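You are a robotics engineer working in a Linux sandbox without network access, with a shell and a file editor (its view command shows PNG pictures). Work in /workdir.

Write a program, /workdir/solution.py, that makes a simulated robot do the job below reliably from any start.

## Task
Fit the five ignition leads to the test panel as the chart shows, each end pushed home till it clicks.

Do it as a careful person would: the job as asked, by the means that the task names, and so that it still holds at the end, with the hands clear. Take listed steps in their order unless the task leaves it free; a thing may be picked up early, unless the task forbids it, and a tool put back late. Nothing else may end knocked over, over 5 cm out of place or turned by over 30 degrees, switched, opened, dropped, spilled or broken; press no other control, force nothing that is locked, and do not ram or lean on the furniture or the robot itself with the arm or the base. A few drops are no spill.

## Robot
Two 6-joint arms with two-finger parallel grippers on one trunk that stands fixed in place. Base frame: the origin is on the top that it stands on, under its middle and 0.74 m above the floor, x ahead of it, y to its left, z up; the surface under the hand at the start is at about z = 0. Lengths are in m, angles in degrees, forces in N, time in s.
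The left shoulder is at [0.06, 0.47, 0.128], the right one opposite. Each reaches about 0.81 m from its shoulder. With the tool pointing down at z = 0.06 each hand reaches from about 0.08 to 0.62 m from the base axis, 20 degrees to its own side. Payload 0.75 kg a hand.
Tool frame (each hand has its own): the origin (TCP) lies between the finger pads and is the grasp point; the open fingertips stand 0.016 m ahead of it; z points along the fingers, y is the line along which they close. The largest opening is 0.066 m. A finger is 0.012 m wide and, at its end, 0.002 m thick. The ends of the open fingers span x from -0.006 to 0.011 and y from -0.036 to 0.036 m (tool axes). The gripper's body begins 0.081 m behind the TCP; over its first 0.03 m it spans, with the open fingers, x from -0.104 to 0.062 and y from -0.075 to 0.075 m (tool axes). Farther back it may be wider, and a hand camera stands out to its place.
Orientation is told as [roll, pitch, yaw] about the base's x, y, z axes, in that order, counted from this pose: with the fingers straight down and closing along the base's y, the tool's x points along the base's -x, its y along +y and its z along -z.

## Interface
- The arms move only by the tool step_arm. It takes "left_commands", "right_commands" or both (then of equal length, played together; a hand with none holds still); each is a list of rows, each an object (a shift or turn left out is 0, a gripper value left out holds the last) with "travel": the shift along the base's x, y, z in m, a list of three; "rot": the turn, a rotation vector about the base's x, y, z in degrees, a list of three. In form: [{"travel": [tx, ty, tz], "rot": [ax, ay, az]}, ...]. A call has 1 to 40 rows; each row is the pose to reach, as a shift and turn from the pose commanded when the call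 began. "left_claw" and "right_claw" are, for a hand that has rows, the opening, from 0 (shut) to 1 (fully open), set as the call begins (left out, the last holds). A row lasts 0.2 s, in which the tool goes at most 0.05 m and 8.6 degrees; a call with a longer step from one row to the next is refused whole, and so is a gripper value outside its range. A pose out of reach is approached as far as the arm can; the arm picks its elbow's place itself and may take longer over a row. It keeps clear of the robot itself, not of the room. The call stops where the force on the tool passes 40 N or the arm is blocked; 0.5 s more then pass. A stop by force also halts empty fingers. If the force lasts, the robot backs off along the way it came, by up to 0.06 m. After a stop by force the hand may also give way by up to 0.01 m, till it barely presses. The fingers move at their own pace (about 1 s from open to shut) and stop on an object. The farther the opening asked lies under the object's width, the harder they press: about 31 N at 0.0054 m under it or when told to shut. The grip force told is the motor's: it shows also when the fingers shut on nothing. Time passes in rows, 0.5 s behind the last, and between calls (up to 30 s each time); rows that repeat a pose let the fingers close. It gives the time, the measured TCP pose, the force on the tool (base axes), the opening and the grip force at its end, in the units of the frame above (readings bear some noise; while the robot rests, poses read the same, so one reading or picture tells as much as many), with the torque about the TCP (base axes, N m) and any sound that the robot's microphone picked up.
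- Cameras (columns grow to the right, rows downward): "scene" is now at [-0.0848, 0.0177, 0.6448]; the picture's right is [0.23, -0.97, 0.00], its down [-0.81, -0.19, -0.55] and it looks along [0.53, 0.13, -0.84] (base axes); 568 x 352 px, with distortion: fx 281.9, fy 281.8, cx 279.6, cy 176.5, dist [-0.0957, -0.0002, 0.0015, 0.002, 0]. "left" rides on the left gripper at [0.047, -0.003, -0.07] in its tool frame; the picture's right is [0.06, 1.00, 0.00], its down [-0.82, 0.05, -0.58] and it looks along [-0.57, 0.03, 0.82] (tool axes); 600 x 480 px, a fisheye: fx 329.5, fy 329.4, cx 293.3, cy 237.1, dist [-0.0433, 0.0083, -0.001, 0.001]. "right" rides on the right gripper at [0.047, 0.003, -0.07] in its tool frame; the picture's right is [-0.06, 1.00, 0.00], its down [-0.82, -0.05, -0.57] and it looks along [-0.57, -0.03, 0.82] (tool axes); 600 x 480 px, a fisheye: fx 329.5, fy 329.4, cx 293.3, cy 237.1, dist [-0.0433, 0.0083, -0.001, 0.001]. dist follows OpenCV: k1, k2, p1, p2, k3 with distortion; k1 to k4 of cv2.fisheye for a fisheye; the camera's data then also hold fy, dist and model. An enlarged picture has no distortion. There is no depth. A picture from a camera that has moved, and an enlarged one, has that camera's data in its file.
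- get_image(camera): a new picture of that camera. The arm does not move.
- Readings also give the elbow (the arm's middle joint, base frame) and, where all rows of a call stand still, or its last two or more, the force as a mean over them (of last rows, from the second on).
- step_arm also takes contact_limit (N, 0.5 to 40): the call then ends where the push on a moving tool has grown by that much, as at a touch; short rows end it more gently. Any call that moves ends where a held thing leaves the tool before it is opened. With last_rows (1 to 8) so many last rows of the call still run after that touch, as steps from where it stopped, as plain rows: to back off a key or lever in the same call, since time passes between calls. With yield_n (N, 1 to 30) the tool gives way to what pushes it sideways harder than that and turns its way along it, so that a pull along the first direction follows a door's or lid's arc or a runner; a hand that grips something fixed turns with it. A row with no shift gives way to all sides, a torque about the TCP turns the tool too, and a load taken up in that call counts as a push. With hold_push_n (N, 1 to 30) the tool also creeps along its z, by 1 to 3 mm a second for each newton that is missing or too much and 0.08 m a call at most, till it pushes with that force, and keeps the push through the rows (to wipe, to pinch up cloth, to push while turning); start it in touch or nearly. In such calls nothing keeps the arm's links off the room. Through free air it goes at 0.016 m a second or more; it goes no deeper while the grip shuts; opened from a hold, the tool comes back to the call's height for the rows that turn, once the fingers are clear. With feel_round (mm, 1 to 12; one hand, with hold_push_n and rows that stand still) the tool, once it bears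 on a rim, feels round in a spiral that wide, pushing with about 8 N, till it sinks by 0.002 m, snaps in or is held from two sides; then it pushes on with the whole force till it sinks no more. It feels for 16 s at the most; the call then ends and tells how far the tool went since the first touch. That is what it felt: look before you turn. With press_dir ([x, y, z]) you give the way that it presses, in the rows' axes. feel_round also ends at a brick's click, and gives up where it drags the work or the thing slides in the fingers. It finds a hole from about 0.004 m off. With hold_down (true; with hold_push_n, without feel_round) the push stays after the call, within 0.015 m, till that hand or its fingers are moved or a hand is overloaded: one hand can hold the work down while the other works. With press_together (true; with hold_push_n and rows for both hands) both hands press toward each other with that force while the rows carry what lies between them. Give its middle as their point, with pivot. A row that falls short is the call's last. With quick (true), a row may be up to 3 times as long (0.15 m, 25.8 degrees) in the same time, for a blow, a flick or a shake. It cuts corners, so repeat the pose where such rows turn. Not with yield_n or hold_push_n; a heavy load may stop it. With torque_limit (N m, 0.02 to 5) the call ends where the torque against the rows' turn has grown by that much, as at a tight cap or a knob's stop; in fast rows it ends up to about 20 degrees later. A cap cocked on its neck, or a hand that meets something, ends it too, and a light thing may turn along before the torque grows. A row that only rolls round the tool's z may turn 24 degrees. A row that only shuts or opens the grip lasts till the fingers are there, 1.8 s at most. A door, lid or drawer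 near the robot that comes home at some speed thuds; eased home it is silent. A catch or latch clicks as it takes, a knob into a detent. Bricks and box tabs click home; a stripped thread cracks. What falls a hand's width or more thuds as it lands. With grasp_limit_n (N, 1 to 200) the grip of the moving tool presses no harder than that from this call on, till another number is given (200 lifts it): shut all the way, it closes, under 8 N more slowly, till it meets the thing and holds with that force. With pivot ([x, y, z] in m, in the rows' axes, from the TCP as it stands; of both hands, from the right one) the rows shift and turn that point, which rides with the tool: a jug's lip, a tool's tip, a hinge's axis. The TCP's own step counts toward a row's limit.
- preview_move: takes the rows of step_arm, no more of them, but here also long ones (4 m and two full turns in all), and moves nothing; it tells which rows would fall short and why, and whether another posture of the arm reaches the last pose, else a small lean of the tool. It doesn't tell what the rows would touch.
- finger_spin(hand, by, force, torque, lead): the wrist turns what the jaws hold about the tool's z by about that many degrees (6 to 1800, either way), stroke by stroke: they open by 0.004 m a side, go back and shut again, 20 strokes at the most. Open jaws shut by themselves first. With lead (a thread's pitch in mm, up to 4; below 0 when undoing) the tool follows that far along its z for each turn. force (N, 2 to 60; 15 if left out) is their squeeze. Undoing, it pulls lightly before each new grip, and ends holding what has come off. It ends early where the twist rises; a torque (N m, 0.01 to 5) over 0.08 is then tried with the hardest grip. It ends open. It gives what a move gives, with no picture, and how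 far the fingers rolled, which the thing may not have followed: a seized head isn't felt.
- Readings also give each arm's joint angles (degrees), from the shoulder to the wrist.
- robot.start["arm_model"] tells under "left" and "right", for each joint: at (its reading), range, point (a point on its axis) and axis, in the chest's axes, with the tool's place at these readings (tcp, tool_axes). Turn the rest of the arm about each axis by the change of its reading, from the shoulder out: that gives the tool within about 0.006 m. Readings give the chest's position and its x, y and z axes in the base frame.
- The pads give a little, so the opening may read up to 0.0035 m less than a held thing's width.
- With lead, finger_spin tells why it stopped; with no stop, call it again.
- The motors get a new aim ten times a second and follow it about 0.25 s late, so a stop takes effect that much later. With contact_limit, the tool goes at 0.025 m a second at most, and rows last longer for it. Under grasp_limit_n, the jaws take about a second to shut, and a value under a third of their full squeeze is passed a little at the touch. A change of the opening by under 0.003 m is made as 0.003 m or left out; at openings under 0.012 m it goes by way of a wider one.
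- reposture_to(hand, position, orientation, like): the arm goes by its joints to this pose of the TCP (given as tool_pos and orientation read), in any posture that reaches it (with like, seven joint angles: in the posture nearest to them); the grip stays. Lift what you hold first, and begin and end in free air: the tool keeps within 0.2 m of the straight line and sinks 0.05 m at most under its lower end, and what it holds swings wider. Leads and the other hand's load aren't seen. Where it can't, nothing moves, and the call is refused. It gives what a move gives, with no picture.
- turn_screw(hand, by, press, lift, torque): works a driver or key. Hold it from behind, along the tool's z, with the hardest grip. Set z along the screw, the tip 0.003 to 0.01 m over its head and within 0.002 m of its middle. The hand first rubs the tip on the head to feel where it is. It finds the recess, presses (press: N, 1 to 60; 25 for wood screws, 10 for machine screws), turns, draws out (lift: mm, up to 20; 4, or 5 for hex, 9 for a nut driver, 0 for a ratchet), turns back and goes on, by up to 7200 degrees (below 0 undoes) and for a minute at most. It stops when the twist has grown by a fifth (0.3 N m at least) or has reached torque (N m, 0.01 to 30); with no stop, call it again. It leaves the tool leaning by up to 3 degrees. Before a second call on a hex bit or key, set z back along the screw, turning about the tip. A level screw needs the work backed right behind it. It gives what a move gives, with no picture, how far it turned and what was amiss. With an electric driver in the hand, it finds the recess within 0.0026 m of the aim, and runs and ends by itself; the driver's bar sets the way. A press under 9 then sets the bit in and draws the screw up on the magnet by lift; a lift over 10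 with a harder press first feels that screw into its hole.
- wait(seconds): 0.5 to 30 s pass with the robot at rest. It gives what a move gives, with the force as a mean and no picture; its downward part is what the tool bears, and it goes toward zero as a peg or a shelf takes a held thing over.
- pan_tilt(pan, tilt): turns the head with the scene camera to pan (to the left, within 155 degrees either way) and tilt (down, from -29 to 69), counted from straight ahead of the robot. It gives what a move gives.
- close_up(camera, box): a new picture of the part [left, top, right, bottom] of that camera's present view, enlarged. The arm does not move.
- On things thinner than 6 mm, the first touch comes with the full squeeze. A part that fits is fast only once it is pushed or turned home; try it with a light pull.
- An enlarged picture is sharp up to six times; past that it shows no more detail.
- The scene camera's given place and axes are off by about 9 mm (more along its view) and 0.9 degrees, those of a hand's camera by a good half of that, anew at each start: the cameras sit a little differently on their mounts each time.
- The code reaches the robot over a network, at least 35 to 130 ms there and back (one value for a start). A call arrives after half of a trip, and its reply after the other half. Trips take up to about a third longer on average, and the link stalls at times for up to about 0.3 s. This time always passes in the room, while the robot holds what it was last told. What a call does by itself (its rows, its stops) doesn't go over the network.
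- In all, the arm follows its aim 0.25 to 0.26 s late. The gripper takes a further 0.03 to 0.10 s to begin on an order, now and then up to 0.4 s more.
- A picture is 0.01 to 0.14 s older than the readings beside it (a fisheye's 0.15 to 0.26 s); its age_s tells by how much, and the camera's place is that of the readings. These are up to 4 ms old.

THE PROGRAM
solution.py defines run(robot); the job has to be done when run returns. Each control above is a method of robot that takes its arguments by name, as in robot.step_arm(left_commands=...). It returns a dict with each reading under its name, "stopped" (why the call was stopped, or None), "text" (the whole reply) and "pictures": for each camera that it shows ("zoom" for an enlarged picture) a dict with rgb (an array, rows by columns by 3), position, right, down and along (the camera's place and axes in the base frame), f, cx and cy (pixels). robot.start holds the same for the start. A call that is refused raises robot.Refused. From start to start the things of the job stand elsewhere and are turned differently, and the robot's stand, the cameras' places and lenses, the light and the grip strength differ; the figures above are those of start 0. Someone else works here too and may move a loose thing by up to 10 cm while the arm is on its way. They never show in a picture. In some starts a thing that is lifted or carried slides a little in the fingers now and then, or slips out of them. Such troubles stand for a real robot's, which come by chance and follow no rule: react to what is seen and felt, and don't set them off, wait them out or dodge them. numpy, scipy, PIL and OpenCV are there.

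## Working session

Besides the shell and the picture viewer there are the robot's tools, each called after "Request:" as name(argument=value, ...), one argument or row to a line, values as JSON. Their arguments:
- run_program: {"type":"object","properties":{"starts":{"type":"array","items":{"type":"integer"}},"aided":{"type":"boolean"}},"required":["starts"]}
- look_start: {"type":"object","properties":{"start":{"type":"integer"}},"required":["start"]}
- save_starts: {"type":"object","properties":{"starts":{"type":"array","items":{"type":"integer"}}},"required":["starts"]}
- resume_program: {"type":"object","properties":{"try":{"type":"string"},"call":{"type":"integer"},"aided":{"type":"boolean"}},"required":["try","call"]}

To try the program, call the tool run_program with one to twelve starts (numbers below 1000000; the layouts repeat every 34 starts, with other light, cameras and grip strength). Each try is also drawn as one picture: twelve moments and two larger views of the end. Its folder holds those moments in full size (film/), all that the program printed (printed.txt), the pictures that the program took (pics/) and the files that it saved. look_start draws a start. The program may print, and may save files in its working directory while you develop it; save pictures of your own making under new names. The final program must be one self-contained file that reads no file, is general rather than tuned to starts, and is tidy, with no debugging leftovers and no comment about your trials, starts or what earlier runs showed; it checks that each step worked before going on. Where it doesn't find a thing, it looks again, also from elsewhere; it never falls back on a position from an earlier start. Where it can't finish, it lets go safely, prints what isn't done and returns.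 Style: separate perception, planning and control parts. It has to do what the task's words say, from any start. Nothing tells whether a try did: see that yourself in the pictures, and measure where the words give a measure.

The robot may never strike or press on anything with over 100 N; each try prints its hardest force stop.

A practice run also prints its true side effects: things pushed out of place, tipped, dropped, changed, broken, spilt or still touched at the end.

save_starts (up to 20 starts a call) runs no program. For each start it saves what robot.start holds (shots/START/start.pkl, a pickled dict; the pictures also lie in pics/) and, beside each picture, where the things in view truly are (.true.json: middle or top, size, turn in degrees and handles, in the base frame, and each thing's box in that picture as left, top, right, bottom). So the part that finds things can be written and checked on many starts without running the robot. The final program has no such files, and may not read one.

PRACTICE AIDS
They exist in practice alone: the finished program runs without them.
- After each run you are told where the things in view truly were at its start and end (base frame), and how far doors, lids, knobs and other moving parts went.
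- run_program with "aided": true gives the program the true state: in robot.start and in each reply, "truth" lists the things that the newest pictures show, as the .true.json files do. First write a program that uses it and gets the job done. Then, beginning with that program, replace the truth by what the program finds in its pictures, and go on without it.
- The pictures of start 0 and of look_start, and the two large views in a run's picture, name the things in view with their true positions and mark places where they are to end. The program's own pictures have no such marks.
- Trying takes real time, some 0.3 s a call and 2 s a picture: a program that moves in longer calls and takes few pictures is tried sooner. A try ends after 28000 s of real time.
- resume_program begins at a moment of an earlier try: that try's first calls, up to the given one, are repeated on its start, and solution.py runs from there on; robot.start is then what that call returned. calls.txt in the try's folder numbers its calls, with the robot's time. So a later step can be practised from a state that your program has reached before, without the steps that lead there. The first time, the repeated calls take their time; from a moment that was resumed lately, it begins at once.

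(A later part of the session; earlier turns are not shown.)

```bash
cd /workdir && cat src/d_leads.py
```

```text
# ======================================================================================
# Perception: plugs and cables
# ======================================================================================

CABLE_OF = {"boot": "orange", "orange": "orange", "grey": "grey"}
UNTRACED = 28.0
NOSE_OF = {"boot": "nose", "orange": "brass", "grey": "brass"}


def bench_colour(pixels):
    """The commonest colour among the lighter of these pixels."""
    pixels = pixels.reshape(-1, 3)[::7]
    light = pixels.sum(1)
    return np.median(pixels[light > 0.55 * np.percentile(light, 80)], 0)


def materials(rgb, bench):
    """Soft masks of what the leads are made of, by colour relative to the bench."""
    r, g, b = np.moveaxis(np.log((rgb + 4) / (bench + 4)).astype(np.float32), -1, 0)
    red, yellow, light = r - g, g - b, (r + g + b) / 3
    warm, paint = ramp(red + yellow, 0.3, 0.7), ramp(-red, 0.17, 0.25)
    return {"orange": warm * ramp(red, 0.22, 0.4),
            "brass": ramp(yellow, 0.18, 0.36) * ramp(yellow - 2 * red, -0.08, 0.08),
            "boot": ramp(-light, 0.55, 0.9) * (1 - warm) * (1 - paint),
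            "nose": ramp(-light, 0.35, 0.65) * (1 - warm) * (1 - paint),
            "grey": ramp(-red - yellow, 0.11, 0.23) * (1 - paint) * ramp(light, -0.9, -0.65)}


def fill_hulls(mask, view, solids):
    """Paint the picture of each solid, given by its corners, into the mask."""
    for corners in solids:
        pixels = np.clip(view.project(np.reshape(corners, (-1, 3))), -8000, 8000)
        cv2.fillConvexPoly(mask, cv2.convexHull(np.round(pixels * 16).astype(np.int32)), 1, shift=4)
    return mask


def blank(view):
    return np.zeros(view.size[::-1], np.uint8)


def plug_hull(plug, extra=0.0):
    ball = BALL * (plug.shape.radius + extra)
    return np.r_[plug.at(plug.shape.nose) + ball, plug.rear + ball]


def finger_mask(view, tool, opening):
    corners = np.stack([finger_corners(opening, z) for z in (16 * MM, -32 * MM)], 1)
    return fill_hulls(blank(view), view, tool.apply(corners))


class Silhouette:
    """Points on the outline of a plug in one picture, with their outward normals there."""

    def __init__(self, view, plug, hidden):
        depths, radii = plug.shape.profile.T
        eye = view.pose.p - plug.tip
        eye_depth = -eye @ plug.axis
        toward = eye + eye_depth * plug.axis
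        distance = norm(toward)
        toward = toward / distance

        def surface(depth, radius, angle):
            depth, radius, angle = (a[:, None] for a in np.broadcast_arrays(depth, radius, angle))
            return plug.at(depth) + radius * (np.cos(angle) * toward + np.sin(angle) * np.cross(plug.axis, toward))

        circle = np.linspace(-np.pi, np.pi, 40, endpoint=False)
        rings = [surface(depth, radius, circle) for depth, radius in zip(depths, radii)]
        self.mask = fill_hulls(blank(view), view, zip(rings, rings[1:]))
        points, tangents, places = [], [], []
        for k in range(len(depths) - 2):
            points.append(rings[k])
            tangents.append(unit(np.cross(plug.axis, rings[k] - plug.at(depths[k]))))
            places.append(np.full(len(circle), depths[k]))
            length = depths[k + 1] - depths[k]
            slope = (radii[k + 1] - radii[k]) / max(length, 1e-9)
            graze = (radii[k] - slope * (depths[k] - eye_depth)) / distance
            if length > 1.5 * MM and abs(graze) < 1:
                along = np.arange(0.5 * MM, length, MM)
                for angle in (np.arccos(graze), -np.arccos(graze)):
                    line = surface(depths[k] + along, radii[k] + slope * along, angle)
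                    points.append(line)
                    tangents.append(np.tile(unit(line[-1] - line[0]), (len(line), 1)))
                    places.append(depths[k] + along)
        points, places = np.concatenate(points), np.concatenate(places)
        pixels, normals = normals_of(view, points, np.concatenate(tangents))
        ahead, behind = sample(self.mask.astype(np.float32), [pixels + 1.8 * normals, pixels - 1.8 * normals])
        normals[ahead > behind] *= -1
        keep = (np.minimum(ahead, behind) < 0.15) & (np.maximum(ahead, behind) > 0.85) & view.shows(pixels, 4)
        keep &= ~sample(hidden, [pixels, pixels + 4 * normals]).any(0)
        self.points, self.normals, self.on_nose = points[keep], normals[keep], places[keep] < plug.shape.nose
        self.pivot = plug.middle

    def moved(self, shift, spin):
        return (self.points - self.pivot) @ turn(spin).T + self.pivot + shift


class PlugFinder:
    """Fits the outline of a plug to one picture, of which the hidden part tells nothing."""

    def __init__(self, view, hidden):
        self.view, self.hidden = view, hidden
        self.image = blur(view.rgb, 0.6)
        self.masks = materials(self.image, bench_colour(self.image[hidden == 0]))

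    def search(self, plug, shifts, spins, bias=0.0, nose_weight=1.0):
        """For each spin the shift at which the outline best encloses the plug's colour: (score, plug), best first."""
        gap = 1.2 * MM * self.view.pixels_per_metre(plug.middle)
        layers = blur(np.dstack([self.masks[plug.kind], self.masks[NOSE_OF[plug.kind]], 1 - self.hidden]), gap / 2)
        colours = blur(self.image, gap / 2)
        found = []
        for spin in spins:
            turned = plug.moved(0.0, spin)
            outline = Silhouette(self.view, turned, blank(self.view))
            if len(outline.points) < 30:
                continue
            pixels = self.view.project(outline.points[None] + shifts[:, None])
            sides = pixels - gap * outline.normals, pixels + gap * outline.normals
            inner, outer = (sample(layers, side) for side in sides)
            step = np.abs(sample(colours, sides[0]) - sample(colours, sides[1])).max(2)
            contrast = np.where(outline.on_nose, (inner - outer)[..., 1], (inner - outer)[..., 0])
            lengthwise = unit(np.diff(self.view.project([turned.tip, turned.rear]), axis=0)[0])
            weights = (1 + 2 * np.abs(outline.normals @ lengthwise)) * inner[..., 2] * outer[..., 2]
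            weights[:, outline.on_nose] *= nose_weight
            scores = np.sum(weights * (0.7 * contrast + 0.3 * ramp(step, 5, 35)), 1) / (weights.sum(1) + 40)
            scores -= bias * np.linalg.norm(shifts, axis=1)
            found.append((scores.max(), turned.moved(shifts[scores.argmax()], np.zeros(3))))
        return sorted(found, key=lambda pair: -pair[0]) or [(0.0, plug)]

    def refine(self, plug, doubts):
        """The share of the outline that fits the edges, and the plug so fitted; doubts(plug) adds what else is known."""
        scale = self.view.pixels_per_metre(plug.middle) * MM
        share = 0.0
        for reach in (1.2, 0.8, 0.5, 0.3):
            reach = max(round(2 * reach * scale) / 2, 2)
            outline = Silhouette(self.view, plug, self.hidden)
            if len(outline.points) < 30:
                return 0.0, plug
            edges, strength = nearest_edges(self.image, self.view.project(outline.points), outline.normals, reach)

            def misses(x):
                return np.sum((self.view.project(outline.moved(x[:3], x[3:])) - edges) * outline.normals, 1)

            x = solve(lambda x: np.r_[robust(misses(x), reach / 4) * np.minimum(strength / 15, 1),
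                                      doubts(plug.moved(x[:3], x[3:])), x[3:] @ plug.axis * 100], np.zeros(6))
            share = np.sum((np.abs(misses(x)) < 0.8) & (strength > 5)) / max(len(edges), 60)
            plug = plug.moved(x[:3], x[3:])
        return share, plug

    def best(self, plugs, doubts, unlikely=lambda plug: 0.0):
        """Of these rough places the one that fits best once it is refined, or None if none fits well."""
        rated = []
        for share, plug in (self.refine(plug, doubts) for plug in plugs):
            score = self.search(plug, np.zeros((1, 3)), np.zeros((1, 3)))[0][0]
            rated.append((score + share - unlikely(plug), score, share, plug))
        _, score, share, plug = max(rated, key=lambda entry: entry[0])
        note('    rating', round(score, 2), round(share, 2))  # DEV
        return plug if score > 0.15 and share > 0.6 else None

    def lying(self, guess, slack):
        """The plug near the guess, on the bench or on top of something, or None."""
        across, sight = unit(np.cross(Z_AXIS, guess.axis)), unit(guess.middle - self.view.pose.p)
        wide = grid((guess.axis, slack, 2 * MM), (across, slack, 2 * MM))

        def start(spin, raised):
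            rough = guess.moved(-raised * sight, spin * Z_AXIS)
            rough = self.search(rough, wide, grid((Z_AXIS, 0.3, 0.1)), bias=0.1 / slack)[0][1]
            sideways = np.cross(Z_AXIS, rough.axis)
            fine = grid((rough.axis, 2 * MM, MM), (sideways, MM, MM), (sight, 12 * MM, 3 * MM))
            return self.search(rough, fine, grid((Z_AXIS, 0.05, 0.05), (sideways, 0.15, 0.15)))[0][1]

        likely = [(0, 0), (np.pi, 0), (0, 18 * MM), (0, 36 * MM)]
        turned = [(spin, 0) for spin in np.radians([36, -36, 72, -72, 108, -108, 144, -144])]
        for starts in (likely, turned):
            plug = self.best([start(*pair) for pair in starts], lambda plug: [plug.axis[2] / 0.08])
            if plug is not None:
                return plug
        return None

    def held(self, guess):
        """The plug between the fingers, or None; the view and the plugs are in the tool frame."""
        found = self.search(guess, grid((X_AXIS, 12 * MM, MM), (Z_AXIS, 9 * MM, 1.5 * MM)), grid((Y_AXIS, 0.42, 0.07)), 4)
        return self.best([guess] + [plug for _, plug in found[:3]],
                         lambda plug: [plug.middle[1] / (0.3 * MM), plug.axis[1] / 0.01],
                         lambda plug: norm(plug.axis - guess.axis) + 10 * norm(plug.middle - guess.middle))

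    def standing_out(self, seated):
        """How much the picture looks like a plug in this socket, and by how much that stands short of home."""
        gaps = np.arange(-2 * MM, seated.shape.nose - 3 * MM, MM)
        score, plug = self.search(seated, -gaps[:, None] * seated.axis, grid((Z_AXIS, 0.05, 0.05)), 6, 0)[0]
        return score, (seated.middle - plug.middle) @ seated.axis

    def clutter(self, points):
        """How much of a cable or plug is seen at these points."""
        taken = np.minimum(self.masks["orange"] + self.masks["grey"] + self.masks["boot"], 1) * (1 - self.hidden)
        return sample(taken, self.view.project(points)[None])


class BenchMap:
    """The bench from above at the height of the plugs, with a soft mask for each material."""

    LEVEL, CELL, STEP = 7 * MM, MM, 5 * MM
    LOW, HIGH = np.array([-0.06, -0.62]), np.array([0.68, 0.68])

    def __init__(self, pictures):
        """Each picture is a view with the mask of what hides the bench in it; the first to show a spot counts."""
        x, y = np.meshgrid(*(np.arange(a, b, self.CELL) for a, b in zip(self.LOW, self.HIGH)), indexing="ij")
        places = np.stack([x, y, 0 * x + self.LEVEL], -1).astype(np.float32)
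        self.seen = np.zeros(x.shape, bool)
        self.masks = {name: np.zeros(x.shape, np.float32) for name in ("orange", "brass", "boot", "nose", "grey")}
        for view, hidden in pictures:
            pixels = view.project(places)
            fresh = view.shows(pixels) & ~self.seen & (sample(hidden, pixels) == 0)
            fresh &= view.pose.local(places)[..., 2] > 0.05
            if fresh.sum() < 1000:
                continue
            rgb = sample(blur(view.rgb, 0.6), pixels)[fresh]
            for name, mask in materials(rgb, bench_colour(rgb)).items():
                self.masks[name][fresh] = mask
            self.seen |= fresh
        self.masks["unseen"] = 1 - self.seen.astype(np.float32)
        taken = sum(self.masks[name] for name in ("orange", "boot", "grey")) > 0.6
        taken = cv2.morphologyEx(taken.astype(np.uint8), cv2.MORPH_OPEN, np.ones((3, 3), np.uint8))
        self.masks["room"] = cv2.distanceTransform(1 - taken, cv2.DIST_L2, 3) * self.CELL

    def cells(self, points):
        return ((np.asarray(points)[..., :2] - self.LOW) / self.CELL)[..., ::-1]

    def at(self, name, points):
        """A mask's values under an array of points."""
        cells = self.cells(points)
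        count = cells.size // 2
        rows = np.resize(cells, (count // 1024 + 1, 1024, 2))
        return sample(self.masks[name], rows).ravel()[:count].reshape(cells.shape[:-1])

    def clutter(self, points):
        """How much of a cable or plug lies at these points."""
        return ramp(-self.at("room", points), -2 * MM, 0)

    def shadow(self, plug, pictures):
        """Where a plug that is up in a socket appears on the map."""
        views = [view for view, _ in pictures if view.shows(view.project(plug.at(plug.shape.length + 15 * MM)))]
        view = (views or [pictures[-1][0]])[0]
        tip, rear = view.on_level(view.project([plug.tip, plug.rear]), self.LEVEL)
        return Plug(plug.kind, rear + unit(tip - rear) * plug.shape.length, unit(tip - rear))

    def plug_scores(self, kind, middles, yaws):
        """How much a plug of this kind at each middle and yaw looks like what the map shows."""
        s = SHAPES[kind]
        along = np.c_[np.cos(yaws), np.sin(yaws)]
        across = along[:, ::-1] * [-1, 1]

        def share(name, first, last, *sides):
            back = np.linspace(first, last, 4) - (s.nose + s.shoulder) / 2
            offsets = np.stack([side * across - d * along for d in back for side in sides], 1)
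            return self.at(name, middles[:, None, None] + offsets[None]).mean(-1)

        nose_name, wide = NOSE_OF[kind], s.radius + 5 * MM
        body = share(kind, s.nose + 4 * MM, s.shoulder - 2 * MM, -5 * MM, 0, 5 * MM)
        nose = share(nose_name, 2 * MM, s.nose - 5 * MM, 0)
        tail = np.minimum(share(kind, s.shoulder, s.length - 2 * MM, 0),
                          share(CABLE_OF[kind], s.length + 3 * MM, s.length + 12 * MM, 0) + 0.3)
        flanks = share(kind, s.nose + 2 * MM, s.shoulder - 2 * MM, -wide, wide)
        waist = share(kind, s.shoulder + 7 * MM, s.length + 8 * MM, -8 * MM, 8 * MM)
        beyond = (share(nose_name, -9 * MM, -4 * MM, 0) + share(kind, 0, 6 * MM, -wide + 3 * MM, wide - 3 * MM)) / 2
        return body * (0.25 + 0.4 * nose + 0.35 * tail) - 0.25 * flanks - 0.2 * waist - 0.3 * beyond

    def plugs(self):
        found = []
        for kind in SHAPES:
            thick = cv2.erode((self.masks[kind] > 0.4).astype(np.uint8), np.ones((7, 7), np.uint8))
            middles = np.argwhere(thick[::2, ::2]) * 2 * self.CELL + self.LOW
            coarse = np.radians(np.arange(0, 360, 10))
            if not len(middles):
                continue
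            middles = middles[::len(middles) // 4000 + 1]
            scores = self.plug_scores(kind, middles, coarse)
            while scores.max() > 0.45:
                i, j = np.unravel_index(scores.argmax(), scores.shape)
                near = middles[i] + grid((X_AXIS[:2], 2 * MM, MM), (Y_AXIS[:2], 2 * MM, MM))
                yaws = coarse[j] + np.radians(np.arange(-10, 11, 2))
                fine = self.plug_scores(kind, near, yaws)
                weights = np.exp((fine - fine.max()) / 0.02)
                middle = np.r_[weights.sum(1) @ near / weights.sum(), SHAPES[kind].radius]
                axis = heading(np.degrees(weights.sum(0) @ yaws / weights.sum()))
                plug = Plug(kind, middle + axis * (SHAPES[kind].nose + SHAPES[kind].shoulder) / 2, axis)
                if fine.max() > 0.55:
                    found.append((fine.max(), plug))
                offset = middles - middle[:2]
                scores[(np.abs(offset @ axis[:2]) < 30 * MM) & (np.abs(offset @ [-axis[1], axis[0]]) < 10 * MM)] = 0
        return [plug for _, plug in sorted(found, key=lambda pair: -pair[0])]

    def follow(self, plug, length):
        """Likely courses of the cable that leaves a plug: per step their ends, directions and costs."""
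        step, bends = self.STEP, np.radians([0, -7, 7, -15, 15, -27, 27])
        places, yaws, costs = plug.rear[None, :2], np.radians([yaw_of(-plug.axis)]), np.zeros(1)
        levels = [(places, yaws, costs)]
        while len(levels) * step < length:
            parents = np.repeat(np.arange(len(yaws)), len(bends))
            bend = np.tile(bends, len(yaws))
            yaws = yaws[parents] + bend
            along = np.c_[np.cos(yaws), np.sin(yaws)]
            places = places[parents] + step * along
            side = 1.5 * MM * along[:, ::-1] * [-1, 1]
            probes = np.stack([places + side, places - side, places - along * step / 2])
            cover = sum(self.at(name, probes) for name in {"boot", "grey", "orange", "unseen"})
            support = np.maximum(self.at(CABLE_OF[plug.kind], probes), 0.75 * np.minimum(cover, 1))
            costs = costs[parents] + (1 - support.mean(0)) + 1.5 * bend ** 2
            order = np.argsort(costs)
            keys = np.c_[np.round(places / (2.5 * MM)), np.round(yaws / 0.2)][order] @ [1e7, 1e3, 1]
            keep = order[np.sort(np.unique(keys, return_index=True)[1])[:700]]
            keep = keep[costs[keep] < costs[keep[0]] + 9]
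            places, yaws, costs = places[keep], yaws[keep], costs[keep]
            levels.append((places, yaws, costs))
        return levels

    def link(self, first, second, spare):
        """The cheapest way to join two traces into one cable that looks longer by some steps: cost and bend."""
        half = round(CABLE_LENGTH / 2 / self.STEP)
        places, yaws, costs = first[half]
        meetings = [(np.inf, 0.0)]
        for level in range(half - 12, half + 8 + 2 * spare):
            others, other_yaws, other_costs = second[level]
            gaps = cdist(places, others)
            m, n = np.nonzero(gaps < 10 * MM)
            kink = (other_yaws[n] - yaws[m]) % (2 * np.pi) - np.pi
            total = (costs[m] + other_costs[n] + (gaps[m, n] / (4 * MM)) ** 2
                     + 6 * (1 - np.cos(kink)) + ((level - half - spare) / (5 + spare)) ** 2)
            bend = yaws[m] - first[0][1] + kink - other_yaws[n] + second[0][1]
            meetings += [(total[k], bend[k]) for k in np.argsort(total)[:1]]
        return min(meetings)

    def leads(self, plugs, raised):
        """Every pair of plugs that could be the ends of one lead. The raised ones are up in their sockets."""
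        ends = plugs + raised
        traces = [self.follow(end, CABLE_LENGTH / 2 + 0.11) for end in ends]
        leads = []
        for (a, first), (b, second) in itertools.combinations(zip(ends, traces), 2):
            matching = {a.kind, b.kind} in ({"boot", "orange"}, {"grey"})
            if matching and a in plugs and norm(a.rear - b.rear) < CABLE_LENGTH + 0.06:
                plain_bend = np.pi * np.sign(np.cross(b.middle - a.middle, a.axis)[2])
                leads.append(Lead((a, b), *min(self.link(first, second, 6 * (b in raised)), (UNTRACED, plain_bend))))
        return leads


@dataclass(frozen=True, eq=False)
class Lead:
    """Two plugs, what speaks against a cable between them, and how far that turns to the left on its way."""
    ends: tuple
    cost: float
    bend: float


def same_place(a, b):
    return a.kind == b.kind and norm(a.tip - b.tip) + norm(a.rear - b.rear) < 14 * MM


def best_pairing(leads):
    """The leads without a common end that explain the plugs best, and how well."""
    if not leads:
        return 0.0, []
    end = leads[0].ends[0]
    options = [best_pairing([lead for lead in leads if end not in lead.ends])]
    for lead in leads:
        if end in lead.ends:
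            gain, rest = best_pairing([other for other in leads if not set(other.ends) & set(lead.ends)])
            options.append((gain + UNTRACED + 3 - lead.cost, [lead] + rest))
    return max(options, key=lambda option: option[0])
```

```bash
cd /workdir && cat src/f_planning.py
```

```text
# ======================================================================================
# Planning: clearance
# ======================================================================================


def box_surface(*spans):
    lines = [np.linspace(low, high, int((high - low) / 14) + 2) for low, high in spans]
    points = np.array(list(itertools.product(*lines)))
    return points[np.any((points == np.min(spans, 1)) | (points == np.max(spans, 1)), axis=1)]


# The hand behind its fingers as balls in the tool frame: x, y, z and radius.
HAND_BODY = MM * np.r_[
    np.pad(box_surface((-40, 40), (-75, 75), (-111, -81)), ((0, 0), (0, 1))),
    np.pad(box_surface((-104, -40), (-30, 30), (-125, -81)), ((0, 0), (0, 1))),
    [(47, 0, -70, 22), (52, 0, -90, 25), (0, 0, -135, 45), (0, 0, -170, 45), (0, 0, -200, 48)]]


def finger_balls(opening):
    corners = np.array([finger_corners(opening, z) for z in np.r_[16:-33:-6, -42:-82:-10] * MM])
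    points = np.concatenate([corners, (corners[:, :, :2] + corners[:, :, 2:]) / 2], 2).reshape(-1, 3)
    return np.pad(points, ((0, 0), (0, 1)))


def rod_distances(points, a, b):
    along = np.clip((points - a) @ (b - a) / ((b - a) @ (b - a)), 0, 1)
    return np.linalg.norm(points - a - along[:, None] * (b - a), axis=1)


class Room:
    """What the hands have to keep off: the panel with its plugs, the chart, the wall and the robot."""

    ROBOT = [(np.zeros(3), 0.7 * Z_AXIS, 0.05)] + [
        (np.array([0.06, y, -0.1]), np.array([0.06, y, 0.08]), 0.11) for y in (-0.47, 0.47)]
    MIDDLE, HALF_FRONT = 55 * MM, 200 * MM

    def __init__(self, panel):
        self.panel = panel
        self.plugged = {}

    def seated(self, kind, socket):
        """A plug as it sits when it is home in that socket."""
        return Plug(kind, SOCKETS[socket] + SHAPES[kind].nose * X_AXIS, X_AXIS).carried_by(self.panel)

    def fitted_plugs(self, but=None):
        return [self.seated(kind, socket) for socket, kind in self.plugged.items() if socket != but]

    def outward(self, point, side):
        """How far a point is from the middle of the panel, toward one side."""
        return side * (self.panel.local(point)[1] - self.MIDDLE)

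    def in_front(self, plug):
        """Whether a lying plug is where the leads will hang."""
        return abs(self.outward(plug.middle, 1)) < self.HALF_FRONT

    def under_leads(self, plug, but=None):
        """Whether the leads that are fitted by now hang in the way of a hand that takes this lying plug."""
        x, y, _ = self.panel.local(plug.middle)
        span = [SOCKETS[socket][1] for socket in self.plugged if socket != but]
        return bool(span) and x > -165 * MM and min(span) - 35 * MM < y < max(span) + 35 * MM

    def solids(self):
        """Hulls round what may hide the bench."""
        boxes = [self.panel.apply(list(itertools.product(*box))) for box in PANEL_BOXES[:5]]
        mast = np.array(list(itertools.product((-0.06, 0.045), (-0.05, 0.05), (0, 0.3))))
        return boxes + [mast] + [plug_hull(plug, 2 * MM) for plug in self.fitted_plugs()]

    def gap(self, frame, balls, but=None):
        """The least distance from balls, given in a frame, to anything but the bench and the plug in one socket."""
        points, radii = frame.apply(balls[:, :3]), balls[:, 3]
        local = self.panel.local(points)[:, None]
        outside = np.maximum(PANEL_BOXES[..., 0] - local, local - PANEL_BOXES[..., 1])
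        gaps = np.where(outside.max(2) > 0, np.linalg.norm(np.maximum(outside, 0), axis=2), outside.max(2)).min(1)
        for a, b, radius in self.ROBOT + [(plug.tip, plug.rear, plug.shape.radius) for plug in self.fitted_plugs(but)]:
            gaps = np.minimum(gaps, rod_distances(points, a, b) - radius)
        return float(np.min(gaps - radii))

    def gaps(self, model, angles, opening, but=None, held=None):
        """How far the fingers with their load are from things, and the rest of the arm from these and the bench."""
        tool, points, _ = model.chain(angles)
        forearm = np.c_[tool.local(np.linspace(points[4], points[2], 5)), np.full(5, 45 * MM)]
        body = np.r_[HAND_BODY, forearm]
        height = np.min(tool.apply(body[:, :3])[:, 2] - body[:, 3])
        fingers = finger_balls(opening)
        if held is not None:
            fingers = np.r_[fingers, np.c_[np.linspace(held.tip, held.rear, 6), np.full(6, held.shape.radius)]]
        return self.gap(tool, fingers, but), min(self.gap(tool, body, but), height)


def shortfall(value, wanted):
    return max(0.0, 1 - value / wanted) ** 2


def strain(angles):
    """Cost of a posture that is stretched out or has its wrist nearly straight."""
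    return 4 * shortfall(angles[2] - 0.4, 0.45) + 3 * shortfall(angles[4] - 0.2, 0.5)


# ======================================================================================
# Planning: fitting a plug
# ======================================================================================

@dataclass(frozen=True, eq=False)
class Fit:
    """How the hand stands when the plug that it holds is home."""
    pose: Pose
    inward: np.ndarray
    roll: float
    cost: float

    @property
    def up(self):
        """Square to the plug, the way in which the fingers come off it."""
        return unit(np.cross(self.inward, self.pose.R[:, 1]))

    def drawn(self, back, up=0.0):
        return self.pose.moved(up * self.up - back * self.inward)


def grip_frame(plug, pitch, roll, depth):
    """The tool's pose for a grip on a lying plug, with the fingertips level with its underside."""
    R = align(heading(yaw_of(plug.axis)), plug.axis) @ tool_axes(yaw_of(plug.axis), pitch, roll)
    upright = tool_axes(0, pitch)
    tips = FINGER_OUTLINE[2:4] @ upright.T
    offset = [-tips[:, 0].mean() + 3 * MM, 0, -tips[:, 2].min() - plug.shape.radius]
    return Pose(plug.at(depth) + R @ upright.T @ offset, R)


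def usual_depth(kind):
    return SHAPES[kind].shoulder - (12 if kind == "boot" else 9) * MM


def usual_hold(kind, pitch):
    """A plug in the tool frame, as a grip with this pitch should leave it."""
    plug = Plug(kind, np.zeros(3), X_AXIS)
    return plug.seen_from(grip_frame(plug, pitch, 0.0, usual_depth(kind)))


def levelled(held):
    """The tool's axes at which the held plug points along x and the fingers close along y."""
    across = unit(Y_AXIS - held.axis[1] * held.axis)
    return np.array([held.axis, across, np.cross(held.axis, across)])


def release_opening(kind):
    return 2 * SHAPES[kind].radius + 5 * MM


def plan_fit(room, model, side, held, socket, rolls=range(-15, 66, 5)):
    """The best roll about the held plug's axis for pushing it into the socket, or None."""
    seated = room.seated(held.kind, socket)
    upright = room.panel.R @ levelled(held)
    best = None
    for roll in sorted(rolls, key=abs):
        if best is not None and (roll / 50) ** 2 > best.cost:
            break
        R = turn(seated.axis * np.radians(-side * roll)) @ upright
        pose = Pose(seated.tip - R @ held.tip, R)
        angles = model.posture(pose.moved(np.array([12, 0, 8]) * MM))
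        if angles is None:
            continue
        fingers, body = room.gaps(model, model.inverse(pose, angles), release_opening(held.kind), but=socket)
        cost = strain(angles) + 6 * shortfall(fingers, 5 * MM) + 6 * shortfall(body, 20 * MM) + (roll / 50) ** 2
        if fingers > 0 and body > 4 * MM and (best is None or cost < best.cost):
            best = Fit(pose, seated.axis, roll, cost)
    return best


# ======================================================================================
# Planning: gripping a plug
# ======================================================================================

HOVER, ABOVE = 45 * MM, 20 * MM


@dataclass(frozen=True, eq=False)
class Grip:
    """How the hand takes a lying plug: its lean, how far behind the tip, and from where it comes."""
    plug: Plug
    pitch: float
    roll: float
    depth: float
    cost: float
    room: float = 10 * MM
    standoff: np.ndarray = None

    @property
    def on_cable(self):
        return self.depth > self.plug.shape.length

    @property
    def opening(self):
        return self.room + 2 * (5 * MM if self.on_cable else self.plug.shape.radius)

    @property
    def pose(self):
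        frame = grip_frame(self.plug, self.pitch, self.roll, self.depth)
        return frame.moved(self.plug.shape.radius * abs(np.sin(np.radians(self.roll))) * Z_AXIS)

    @property
    def above(self):
        return self.pose.moved(ABOVE * Z_AXIS)

    @property
    def hover(self):
        return self.pose.moved(HOVER * Z_AXIS + self.standoff)

    @property
    def footprints(self):
        """Points where the fingertips come down, at the height of a cable."""
        across = unit(np.cross(Z_AXIS, self.plug.axis))
        middle = self.plug.at(self.depth) - (self.plug.shape.radius - 3 * MM) * Z_AXIS
        return np.array([middle + side * (self.opening / 2 + out * MM) * across + along * MM * self.plug.axis
                         for side in (-1, 1) for out in (0, 1.5, 3) for along in range(-7, 8, 2)])


def fitting_holds(room, model, side, kind, socket):
    """Pitch, roll, depth and cost of the grips from which a plug can go into the socket."""
    holds = []
    for pitch in (20, 26, 33, 40):
        fit = plan_fit(room, model, side, usual_hold(kind, pitch), socket)
        if fit is not None:
            holds += [(pitch, roll, usual_depth(kind), fit.cost + ((pitch - 26) / 20) ** 2 + (roll / 14) ** 2)
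                      for roll in (0, -10, 10, -18, 18)]
    return holds


def shifting_holds(kind):
    """Pitch, roll, depth and cost of the grips that only serve to lay a plug elsewhere."""
    depths = (usual_depth(kind), 0.0), (SHAPES[kind].length + 14 * MM, 0.7)
    return [(pitch, roll, depth, cost + abs(pitch - 20) / 40 + abs(roll) / 20)
            for pitch in (-25, 0, 20, 36) for roll in (0, -15, 15, -30, 30) for depth, cost in depths]


def place_fingers(grip, clutter):
    """The grip with the depth and opening at which the fingertips meet the least clutter."""
    options = []
    for shift, room in itertools.product((0, -3, 3), (10, 7, 14)):
        option = replace(grip, depth=grip.depth + shift * MM, room=room * MM)
        cost = 4 * np.mean(clutter(option.footprints)) + 0.04 * abs(shift) + 0.05 * abs(room - 10)
        options.append(replace(option, cost=grip.cost + cost))
    return min(options, key=lambda option: option.cost)


def plan_grip(room, model, plug, holds):
    """The best of these holds for a lying plug, or None. Near the panel the hand comes from in front of it."""
    standoffs = [(12 * MM * plug.axis, 0.0)] + [(-back * MM * room.panel.R[:, 0], back / 100) for back in (15, 40)]
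    options = [Grip(plug, pitch, roll, depth, cost + extra, standoff=standoff)
               for pitch, roll, depth, cost in holds for standoff, extra in standoffs]
    best = None
    for grip in sorted(options, key=lambda grip: grip.cost):
        if best is not None and grip.cost > best.cost:
            break
        postures = [model.posture(pose) for pose in (grip.pose, grip.above, grip.hover.moved(10 * MM * Z_AXIS))]
        if any(angles is None for angles in postures) or abs(postures[0][5] - postures[2][5]) > 1:
            continue
        fingers, body = np.min([room.gaps(model, angles, grip.opening) for angles in postures], 0)
        cost = grip.cost + strain(postures[2]) / 2 + 4 * shortfall(fingers, 10 * MM) + 4 * shortfall(body, 20 * MM)
        if fingers > MM and body > 5 * MM and (best is None or cost < best.cost):
            best = replace(grip, cost=cost)
    return best


@dataclass(frozen=True, eq=False)
class Rest:
    """Where a plug had best be laid: how far out from the panel's middle, and near which point of its cable."""
    outward: float = 0.26
    tether: np.ndarray = None


def plan_rest(room, model, bench, held, side, rest):
    """The tool's pose for laying a held plug on a free spot on the arm's side, or None."""
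    home = room.panel.apply([-0.08, room.MIDDLE + side * np.clip(rest.outward, 0.26, 0.46), held.shape.radius])
    options = []
    for shift in grid((X_AXIS, 0.15, 0.025), (Y_AXIS, 0.2, 0.025)):
        for yaw in (0, 25, 50):
            plug = Plug(held.kind, home + shift, heading(side * yaw))
            along = np.linspace(plug.tip, plug.rear, 5)
            if room.outward(plug.tip, side) < 0.49 and (rest.tether is None or norm(plug.rear - rest.tether) < 0.2):
                free = min(bench.at("room", along).min(), 20 * MM) * (1 - bench.at("unseen", along).max())
                options.append((norm(shift) / 0.05 + abs(yaw - 30) / 60 - free / 0.008 + 4 * room.in_front(plug), plug))
    for _, plug in sorted(options, key=lambda option: option[0]):
        R = align(X_AXIS, plug.axis) @ levelled(held)
        pose = Pose(plug.tip - R @ held.tip, R)
        angles = model.posture(pose.moved(0.06 * Z_AXIS))
        if angles is not None:
            fingers, body = room.gaps(model, model.inverse(pose, angles), 30 * MM)
            if fingers > 20 * MM and body > 5 * MM:
                return pose
    return None


def plan_station(room, model, place):
    """A pose near this place from which the hand's camera looks down on the bench, or None."""
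    for shift in sorted(grid((X_AXIS, 0.04, 0.04), (Y_AXIS, 0.12, 0.04), (Z_AXIS, 0.04, 0.04)), key=norm):
        for pitch in (12, 0, 25):
            pose = Pose(place + shift, tool_axes(0, pitch))
            angles = model.posture(pose)
            if angles is not None and min(room.gaps(model, angles, FULL_OPENING)) > 30 * MM:
                return pose
    return None


# ======================================================================================
# Planning: routes
# ======================================================================================


def line(model, start, goal, step=20 * MM):
    """Postures from start to goal that keep the tool on a straight line where the arm can."""
    a, b = model.forward(start).p, model.forward(goal).p
    count = int(max(norm(b - a) / step, np.abs(goal - start).max() / 0.12)) + 1
    path = []
    for share in np.linspace(0, 1, count + 1)[1:-1]:
        seed = start + share * (goal - start)
        angles = model.inverse(Pose(a + share * (b - a), model.forward(seed).R), seed)
        path.append(seed if angles is None or angles[2] < 0.35 else angles)
    return path + [goal]


def shifted_posture(model, angles, shift):
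    """The posture with the tool shifted, drawn in toward the shoulder if need be; or None."""
    pose = model.forward(angles).moved(shift)
    inward = unit((model.points[1] - pose.p) * [1, 1, 0])
    for step in np.arange(0, 0.13, 0.015):
        other = model.posture(pose.moved(step * inward))
        if other is not None and abs(other[5] - angles[5]) < 2:
            return other
    return None


def plan_route(room, model, start, goal, opening, held, height):
    """Postures from start to goal by way of a cruising height, in front of the panel if need be; or None."""

    def vias(angles, level, front):
        place = room.panel.local(model.forward(angles).p)
        lift, back = max(level - place[2], 0) * Z_AXIS, min(front - place[0], 0) * room.panel.R[:, 0]
        first = back if place[2] < CAP_HEIGHT else lift
        return [shifted_posture(model, angles, shift) for shift in (first, lift + back) if norm(shift) > 5 * MM]

    def clearance(path):
        return min(min(room.gaps(model, angles, opening, held=held)) for angles in path)

    wanted = min(20 * MM, clearance([start, goal]) - MM)
    best, best_gap = None, min(3 * MM, wanted - 3 * MM)
    for level, front in itertools.product((height, height + 0.05, height + 0.1), (1.0, -0.08, -0.13)):
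        stops = [start, *vias(start, level, front), *vias(goal, level, front)[::-1], goal]
        stops = [angles for angles in stops if angles is not None]
        path = [angles for a, b in zip(stops, stops[1:]) if norm(a - b) > 1e-6 for angles in line(model, a, b)] or [goal]
        gap = clearance(path)
        if gap > best_gap:
            best, best_gap = path, gap
        if gap >= wanted:
            break
    return best
```

```bash
cd /workdir && cat src/h_look.py
```

```text
# ======================================================================================
# Looking: taking the pictures that perception works on
# ======================================================================================


def zoom_box(view, points, margin):
    pixels = view.project(np.reshape(points, (-1, 3)))
    low = np.clip(pixels.min(0) - margin, 0, view.size - 40)
    high = np.clip(pixels.max(0) + margin, low + 40, view.size)
    return [int(value) for value in (*low, *high)]


@dataclass
class Survey:
    """The plugs on the bench: the free end for each half-fitted socket, and all others with mate and bend, if known."""
    free: dict
    mates: dict
    sure: bool


class Lookout:
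    """Finds the panel, calibrates the arms on it, and keeps track of the leads."""

    FINGER_BOX, HELD_BOX, BENCH_BOX = [170, 100, 430, 360], [170, 80, 430, 340], [60, 0, 540, 330]
    WIDEST_ZOOM = 480
    HALF_BENCH = np.array([(0, 0, 0), (0.66, 0, 0), (0.66, 0.64, 0), (0.16, 0.58, 0)])
    # For calibration: sideways from the panel's middle, distance, yaw and roll.
    VIEWPOINTS = [(0.02, 0.2, -10, 0), (0.06, 0.2, 0, 10), (0.0, 0.16, -30, 0), (0.03, 0.15, 0, 30), (0.07, 0.15, 10, 0)]
    # For a second look at the bench: the hand's place, from the panel's middle toward its own side.
    STATIONS = [(-0.13, 0.1), (-0.16, 0.3), (-0.16, 0.0)]

    def __init__(self, robot, arms):
        self.robot, self.arms = robot, arms
        self.room = self.scene = self.bench = None
        self.traced = []

    def scene_picture(self, points, margin=0):
        reply = self.robot.close_up(camera="scene", box=zoom_box(self.scene, points, margin))
        return View(reply["pictures"]["zoom"], self.scene.pose)

    def hand_picture(self, arm, box, tool):
        """The sharpest picture of a box, with the camera placed for this pose of the tool, and the fingers' mask."""
        if box[2] - box[0] > self.WIDEST_ZOOM:
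            view = View(self.robot.get_image(camera=arm.hand)["pictures"][arm.hand], tool @ arm.mount)
        else:
            view = View(self.robot.close_up(camera=arm.hand, box=box)["pictures"]["zoom"], tool @ arm.mount)
        return view, finger_mask(view, tool, arm.opening)

    def clear_view(self):
        for arm in self.arms.values():
            arm.park(self.room)

    # ---- the panel

    def find_panel(self):
        """Place the panel by its sockets, and the scene camera by the panel."""
        for pan, tilt in ((0, 60), (5, 56), (-5, 63), (0, 52)):
            self.robot.pan_tilt(pan=pan, tilt=tilt)
            self.scene = View(self.robot.get_image(camera="scene")["pictures"]["scene"])
            guess = guess_panel(self.scene)
            view = self.scene_picture(guess.apply(list(SOCKETS.values())), 10)
            seen = sight_sockets(view, blank(view), guess, list(SOCKETS), 30 * MM, (0.03, 0.02))
            if seen is not None and len(seen.names) >= 7:
                place = view.pose @ seen.camera.inverse()
                panel = Pose(place.apply(SOCKETS["middle"]) * [1, 1, 0], turn(rotvec(place.R) * Z_AXIS))
                self.scene, self.room = self.scene.at(panel @ seen.camera), Room(panel)
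                note("panel", panel.p * 1000, yaw_of(panel.R[:, 0]), len(seen.names))  # DEV
                return self.room
        raise Setback("the test panel is not to be seen")

    def sight(self, arm, view, hidden, slack, doubt, least):
        """Improve the arm's calibration by the open sockets in one of its pictures; False if too few are seen."""
        names = [name for name in SOCKETS if name not in self.room.plugged]
        fill_hulls(hidden, view, [plug_hull(plug) for plug in self.room.fitted_plugs()])
        seen = sight_sockets(view, hidden, self.room.panel, names, slack, doubt)
        if seen is None or len(seen.names) < least:
            note("  no sighting", seen and seen.names)  # DEV
            return False
        centre, before = seen.points.mean(0), arm.pose  # DEV
        arm.calibration.add(arm.angles, arm.mount, seen)
        note("  sighted", seen.names if len(seen.names) < 4 else len(seen.names), (arm.pose.apply(before.local(self.room.panel.apply(centre))) - self.room.panel.apply(centre)) * 1000)  # DEV
        return True

    def viewpoint(self, arm, aside, distance, yaw, roll):
        """A pose from which the hand's camera sees that part of the panel above the fingertips, or None."""
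        panel = self.room.panel
        for lean in range(roll, 50, 10):
            R = panel.R @ tool_axes(arm.side * yaw, 35, -arm.side * lean)
            sight = R @ turn(-0.26 * Y_AXIS) @ Z_AXIS
            pose = Pose(panel.apply([0, 0.04 + arm.side * aside, 0.075]) - distance * sight - R @ arm.mount.p, R)
            if arm.model.posture(pose.moved(0.015 * Z_AXIS)) is not None:
                return pose
        return None

    def locate_hand_camera(self, arm):
        """Find the camera's place on the hand from the fingers, against one background or another."""
        for shift in ((0, 0, 0), (0.04, -0.1 * arm.side, -0.06), (-0.03, -0.16 * arm.side, -0.1)):
            if any(shift):
                arm.go(arm.parking.moved(shift))
            view, _ = self.hand_picture(arm, self.FINGER_BOX, ORIGIN)
            mount = locate_camera_on_hand(view, arm.mount, arm.opening)
            note(arm.hand, "mount", mount and arm.mount.to(mount)[:3] * 1000)  # DEV
            if mount is not None:
                return mount
        raise Setback(f"the {arm.hand} camera does not see its fingers")

    def calibrate(self, arm):
        """Learn where the arm truly is by looking at the sockets from several sides."""
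        arm.mount = self.locate_hand_camera(arm)
        arm.calibration = Calibration(arm.nominal, self.room.panel)
        places = self.room.panel.apply(list(SOCKETS.values()))
        count = 0
        for number, viewpoint in enumerate(self.VIEWPOINTS * 2):
            pose = self.viewpoint(arm, *viewpoint)
            if pose is None or number >= len(self.VIEWPOINTS) and count >= 4:
                continue
            arm.travel(self.room, pose, 0.0, opening=FULL_OPENING)
            slack, doubt, least = (14 * MM, (0.006, 0.03), 3) if count else (55 * MM, (0.02, 0.07), 7)
            lens = arm.lens.at(arm.pose @ arm.mount)
            near = places[np.abs(lens.project(places) - lens.centre)[:, 0] < 230]
            box = zoom_box(lens, near, (slack + 8 * MM) * lens.pixels_per_metre(near.mean(0)))
            count += self.sight(arm, *self.hand_picture(arm, box, arm.pose), slack, doubt, least)
        arm.park(self.room)
        if count < 2:
            raise Setback(f"the {arm.hand} camera does not find the sockets")

    def plug_gaps(self, kinds):
        """For those of these sockets that are seen to hold their kind of plug, how far it stands out."""
        self.clear_view()
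        view = self.scene_picture(self.room.panel.apply(list(SOCKETS.values()) + [(-0.07, 0, 0.05)]), 10)
        finder = PlugFinder(view, blank(view))
        seen = sight_sockets(view, blank(view), self.room.panel, list(SOCKETS), 3 * MM, (0.001, 0.002))
        gaps = {}
        for socket, kind in kinds.items():
            score, gap = finder.standing_out(self.room.seated(kind, socket))
            open_hole = seen is not None and socket in seen.names
            if score < 0.4 or gap > 2.5 * MM: note("    gap", socket, round(score, 2), round(gap * 1000), open_hole)  # DEV
            if score > (0.45 if open_hole else 0.25 if socket in self.room.plugged else 0.33):
                gaps[socket] = gap
        return gaps

    # ---- the leads

    def bench_pictures(self, arm, look):
        """The bench from the head; from the second look on, also from one of the hand's stations."""
        self.clear_view()
        solids = self.room.solids() + [solid for other in self.arms.values() for solid in other.solids()]
        views = [self.scene_picture(self.HALF_BENCH * [1, side, 1]) for side in (1, -1)]
        pictures = [(view, fill_hulls(blank(view), view, solids)) for view in views]
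        x, y = self.STATIONS[(look - 1) % len(self.STATIONS)]
        pose = look and plan_station(self.room, arm.model, self.room.panel.apply([x, 0.04 + y * arm.side, 0.22]))
        if pose:
            arm.travel(self.room, pose, 0.2, opening=FULL_OPENING)
            view, hidden = self.hand_picture(arm, self.BENCH_BOX, arm.pose)
            hidden[hidden.any(1).argmax() - 5:] = 1
            pictures.insert(0, (view, fill_hulls(hidden, view, self.room.solids()[1:])))
        return pictures

    def survey(self, arm, half_fitted, look):
        """Find the plugs on the bench, and follow the cables from the sockets of the half-fitted leads."""
        pictures = self.bench_pictures(arm, look)
        self.bench = BenchMap(pictures)
        plugs = [plug for plug in self.bench.plugs()
                 if BENCH_SIDES[0] < self.room.panel.local(plug.tip)[1] < BENCH_SIDES[1]]
        raised = {socket: self.bench.shadow(self.room.seated(self.room.plugged[socket], socket), pictures)
                  for socket in half_fitted}
        options = [self.remembered(lead) for lead in self.bench.leads(plugs, list(raised.values()))]
        gain, leads = best_pairing(options)
        self.traced = [lead for lead in leads
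                       if lead.ends[1] in plugs and (lead.cost < UNTRACED or lead.ends[1].kind == "grey")]
        hanging = {socket: lead for socket, end in raised.items() for lead in leads if lead.ends[1] is end}
        margins = [gain - best_pairing([other for other in options if other is not lead])[0] for lead in hanging.values()]
        complete = len(plugs) + len(self.room.plugged) == len(SOCKETS)
        free = {socket: lead.ends[0] for socket, lead in hanging.items()}
        note("survey", look, len(plugs), "plugs", [(round(lead.cost), round(lead.bend)) for lead in leads], np.round(margins, 1))  # DEV
        mates = {lead.ends[k]: (lead.ends[1 - k], (-1) ** k * lead.bend) for lead in self.traced for k in (0, 1)}
        return Survey(free, {plug: mates.get(plug, (None, 0.0)) for plug in plugs if plug not in free.values()},
                      len(free) == len(raised) and min(margins, default=np.inf) > (2.5 if complete else 10))

    def remembered(self, lead):
        """A lead whose ends have not moved is still the one that was traced before."""
        for old in self.traced:
            if all(any(same_place(end, other) for other in old.ends) for end in lead.ends) and old.cost < lead.cost:
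                return Lead(lead.ends, old.cost, old.bend * (1 if same_place(lead.ends[0], old.ends[0]) else -1))
        return lead

    def lying_plug(self, arm, guess, slack):
        """The plug under the hovering hand, and the finder that tells what lies round it."""
        box = zoom_box(arm.lens.at(arm.pose @ arm.mount), guess.middle, 150)
        finder = PlugFinder(*self.hand_picture(arm, box, arm.pose))
        plug = finder.lying(guess, slack)
        if plug is None:
            raise Setback("the plug is no longer where it was seen")
        note("  lying", (plug.middle - guess.middle) * 1000, round(wrap(yaw_of(plug.axis) - yaw_of(guess.axis))), plug.middle * 1000)  # DEV
        return plug, finder

    def measure_hold(self, arm, at_socket=False):
        """See how the plug sits in the fingers; before a socket, also where that is."""
        if arm.opening < 2 * arm.held.shape.radius - 4 * MM:
            raise Setback("the fingers do not hold the plug by its body")
        view, hidden = self.hand_picture(arm, self.HELD_BOX, ORIGIN)
        held = PlugFinder(view, hidden).held(arm.held)
        if held is None:
            raise Setback("the plug is not seen between the fingers")
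        note("  held", arm.opening, (held.tip - arm.held.tip) * 1000, np.degrees(np.cross(arm.held.axis, held.axis)))  # DEV
        arm.held = held
        if at_socket:
            hidden |= Silhouette(view, held, hidden).mask
            self.sight(arm, view.at(arm.pose @ arm.mount), hidden, 4 * MM, (0.002, 0.01), 1)
```

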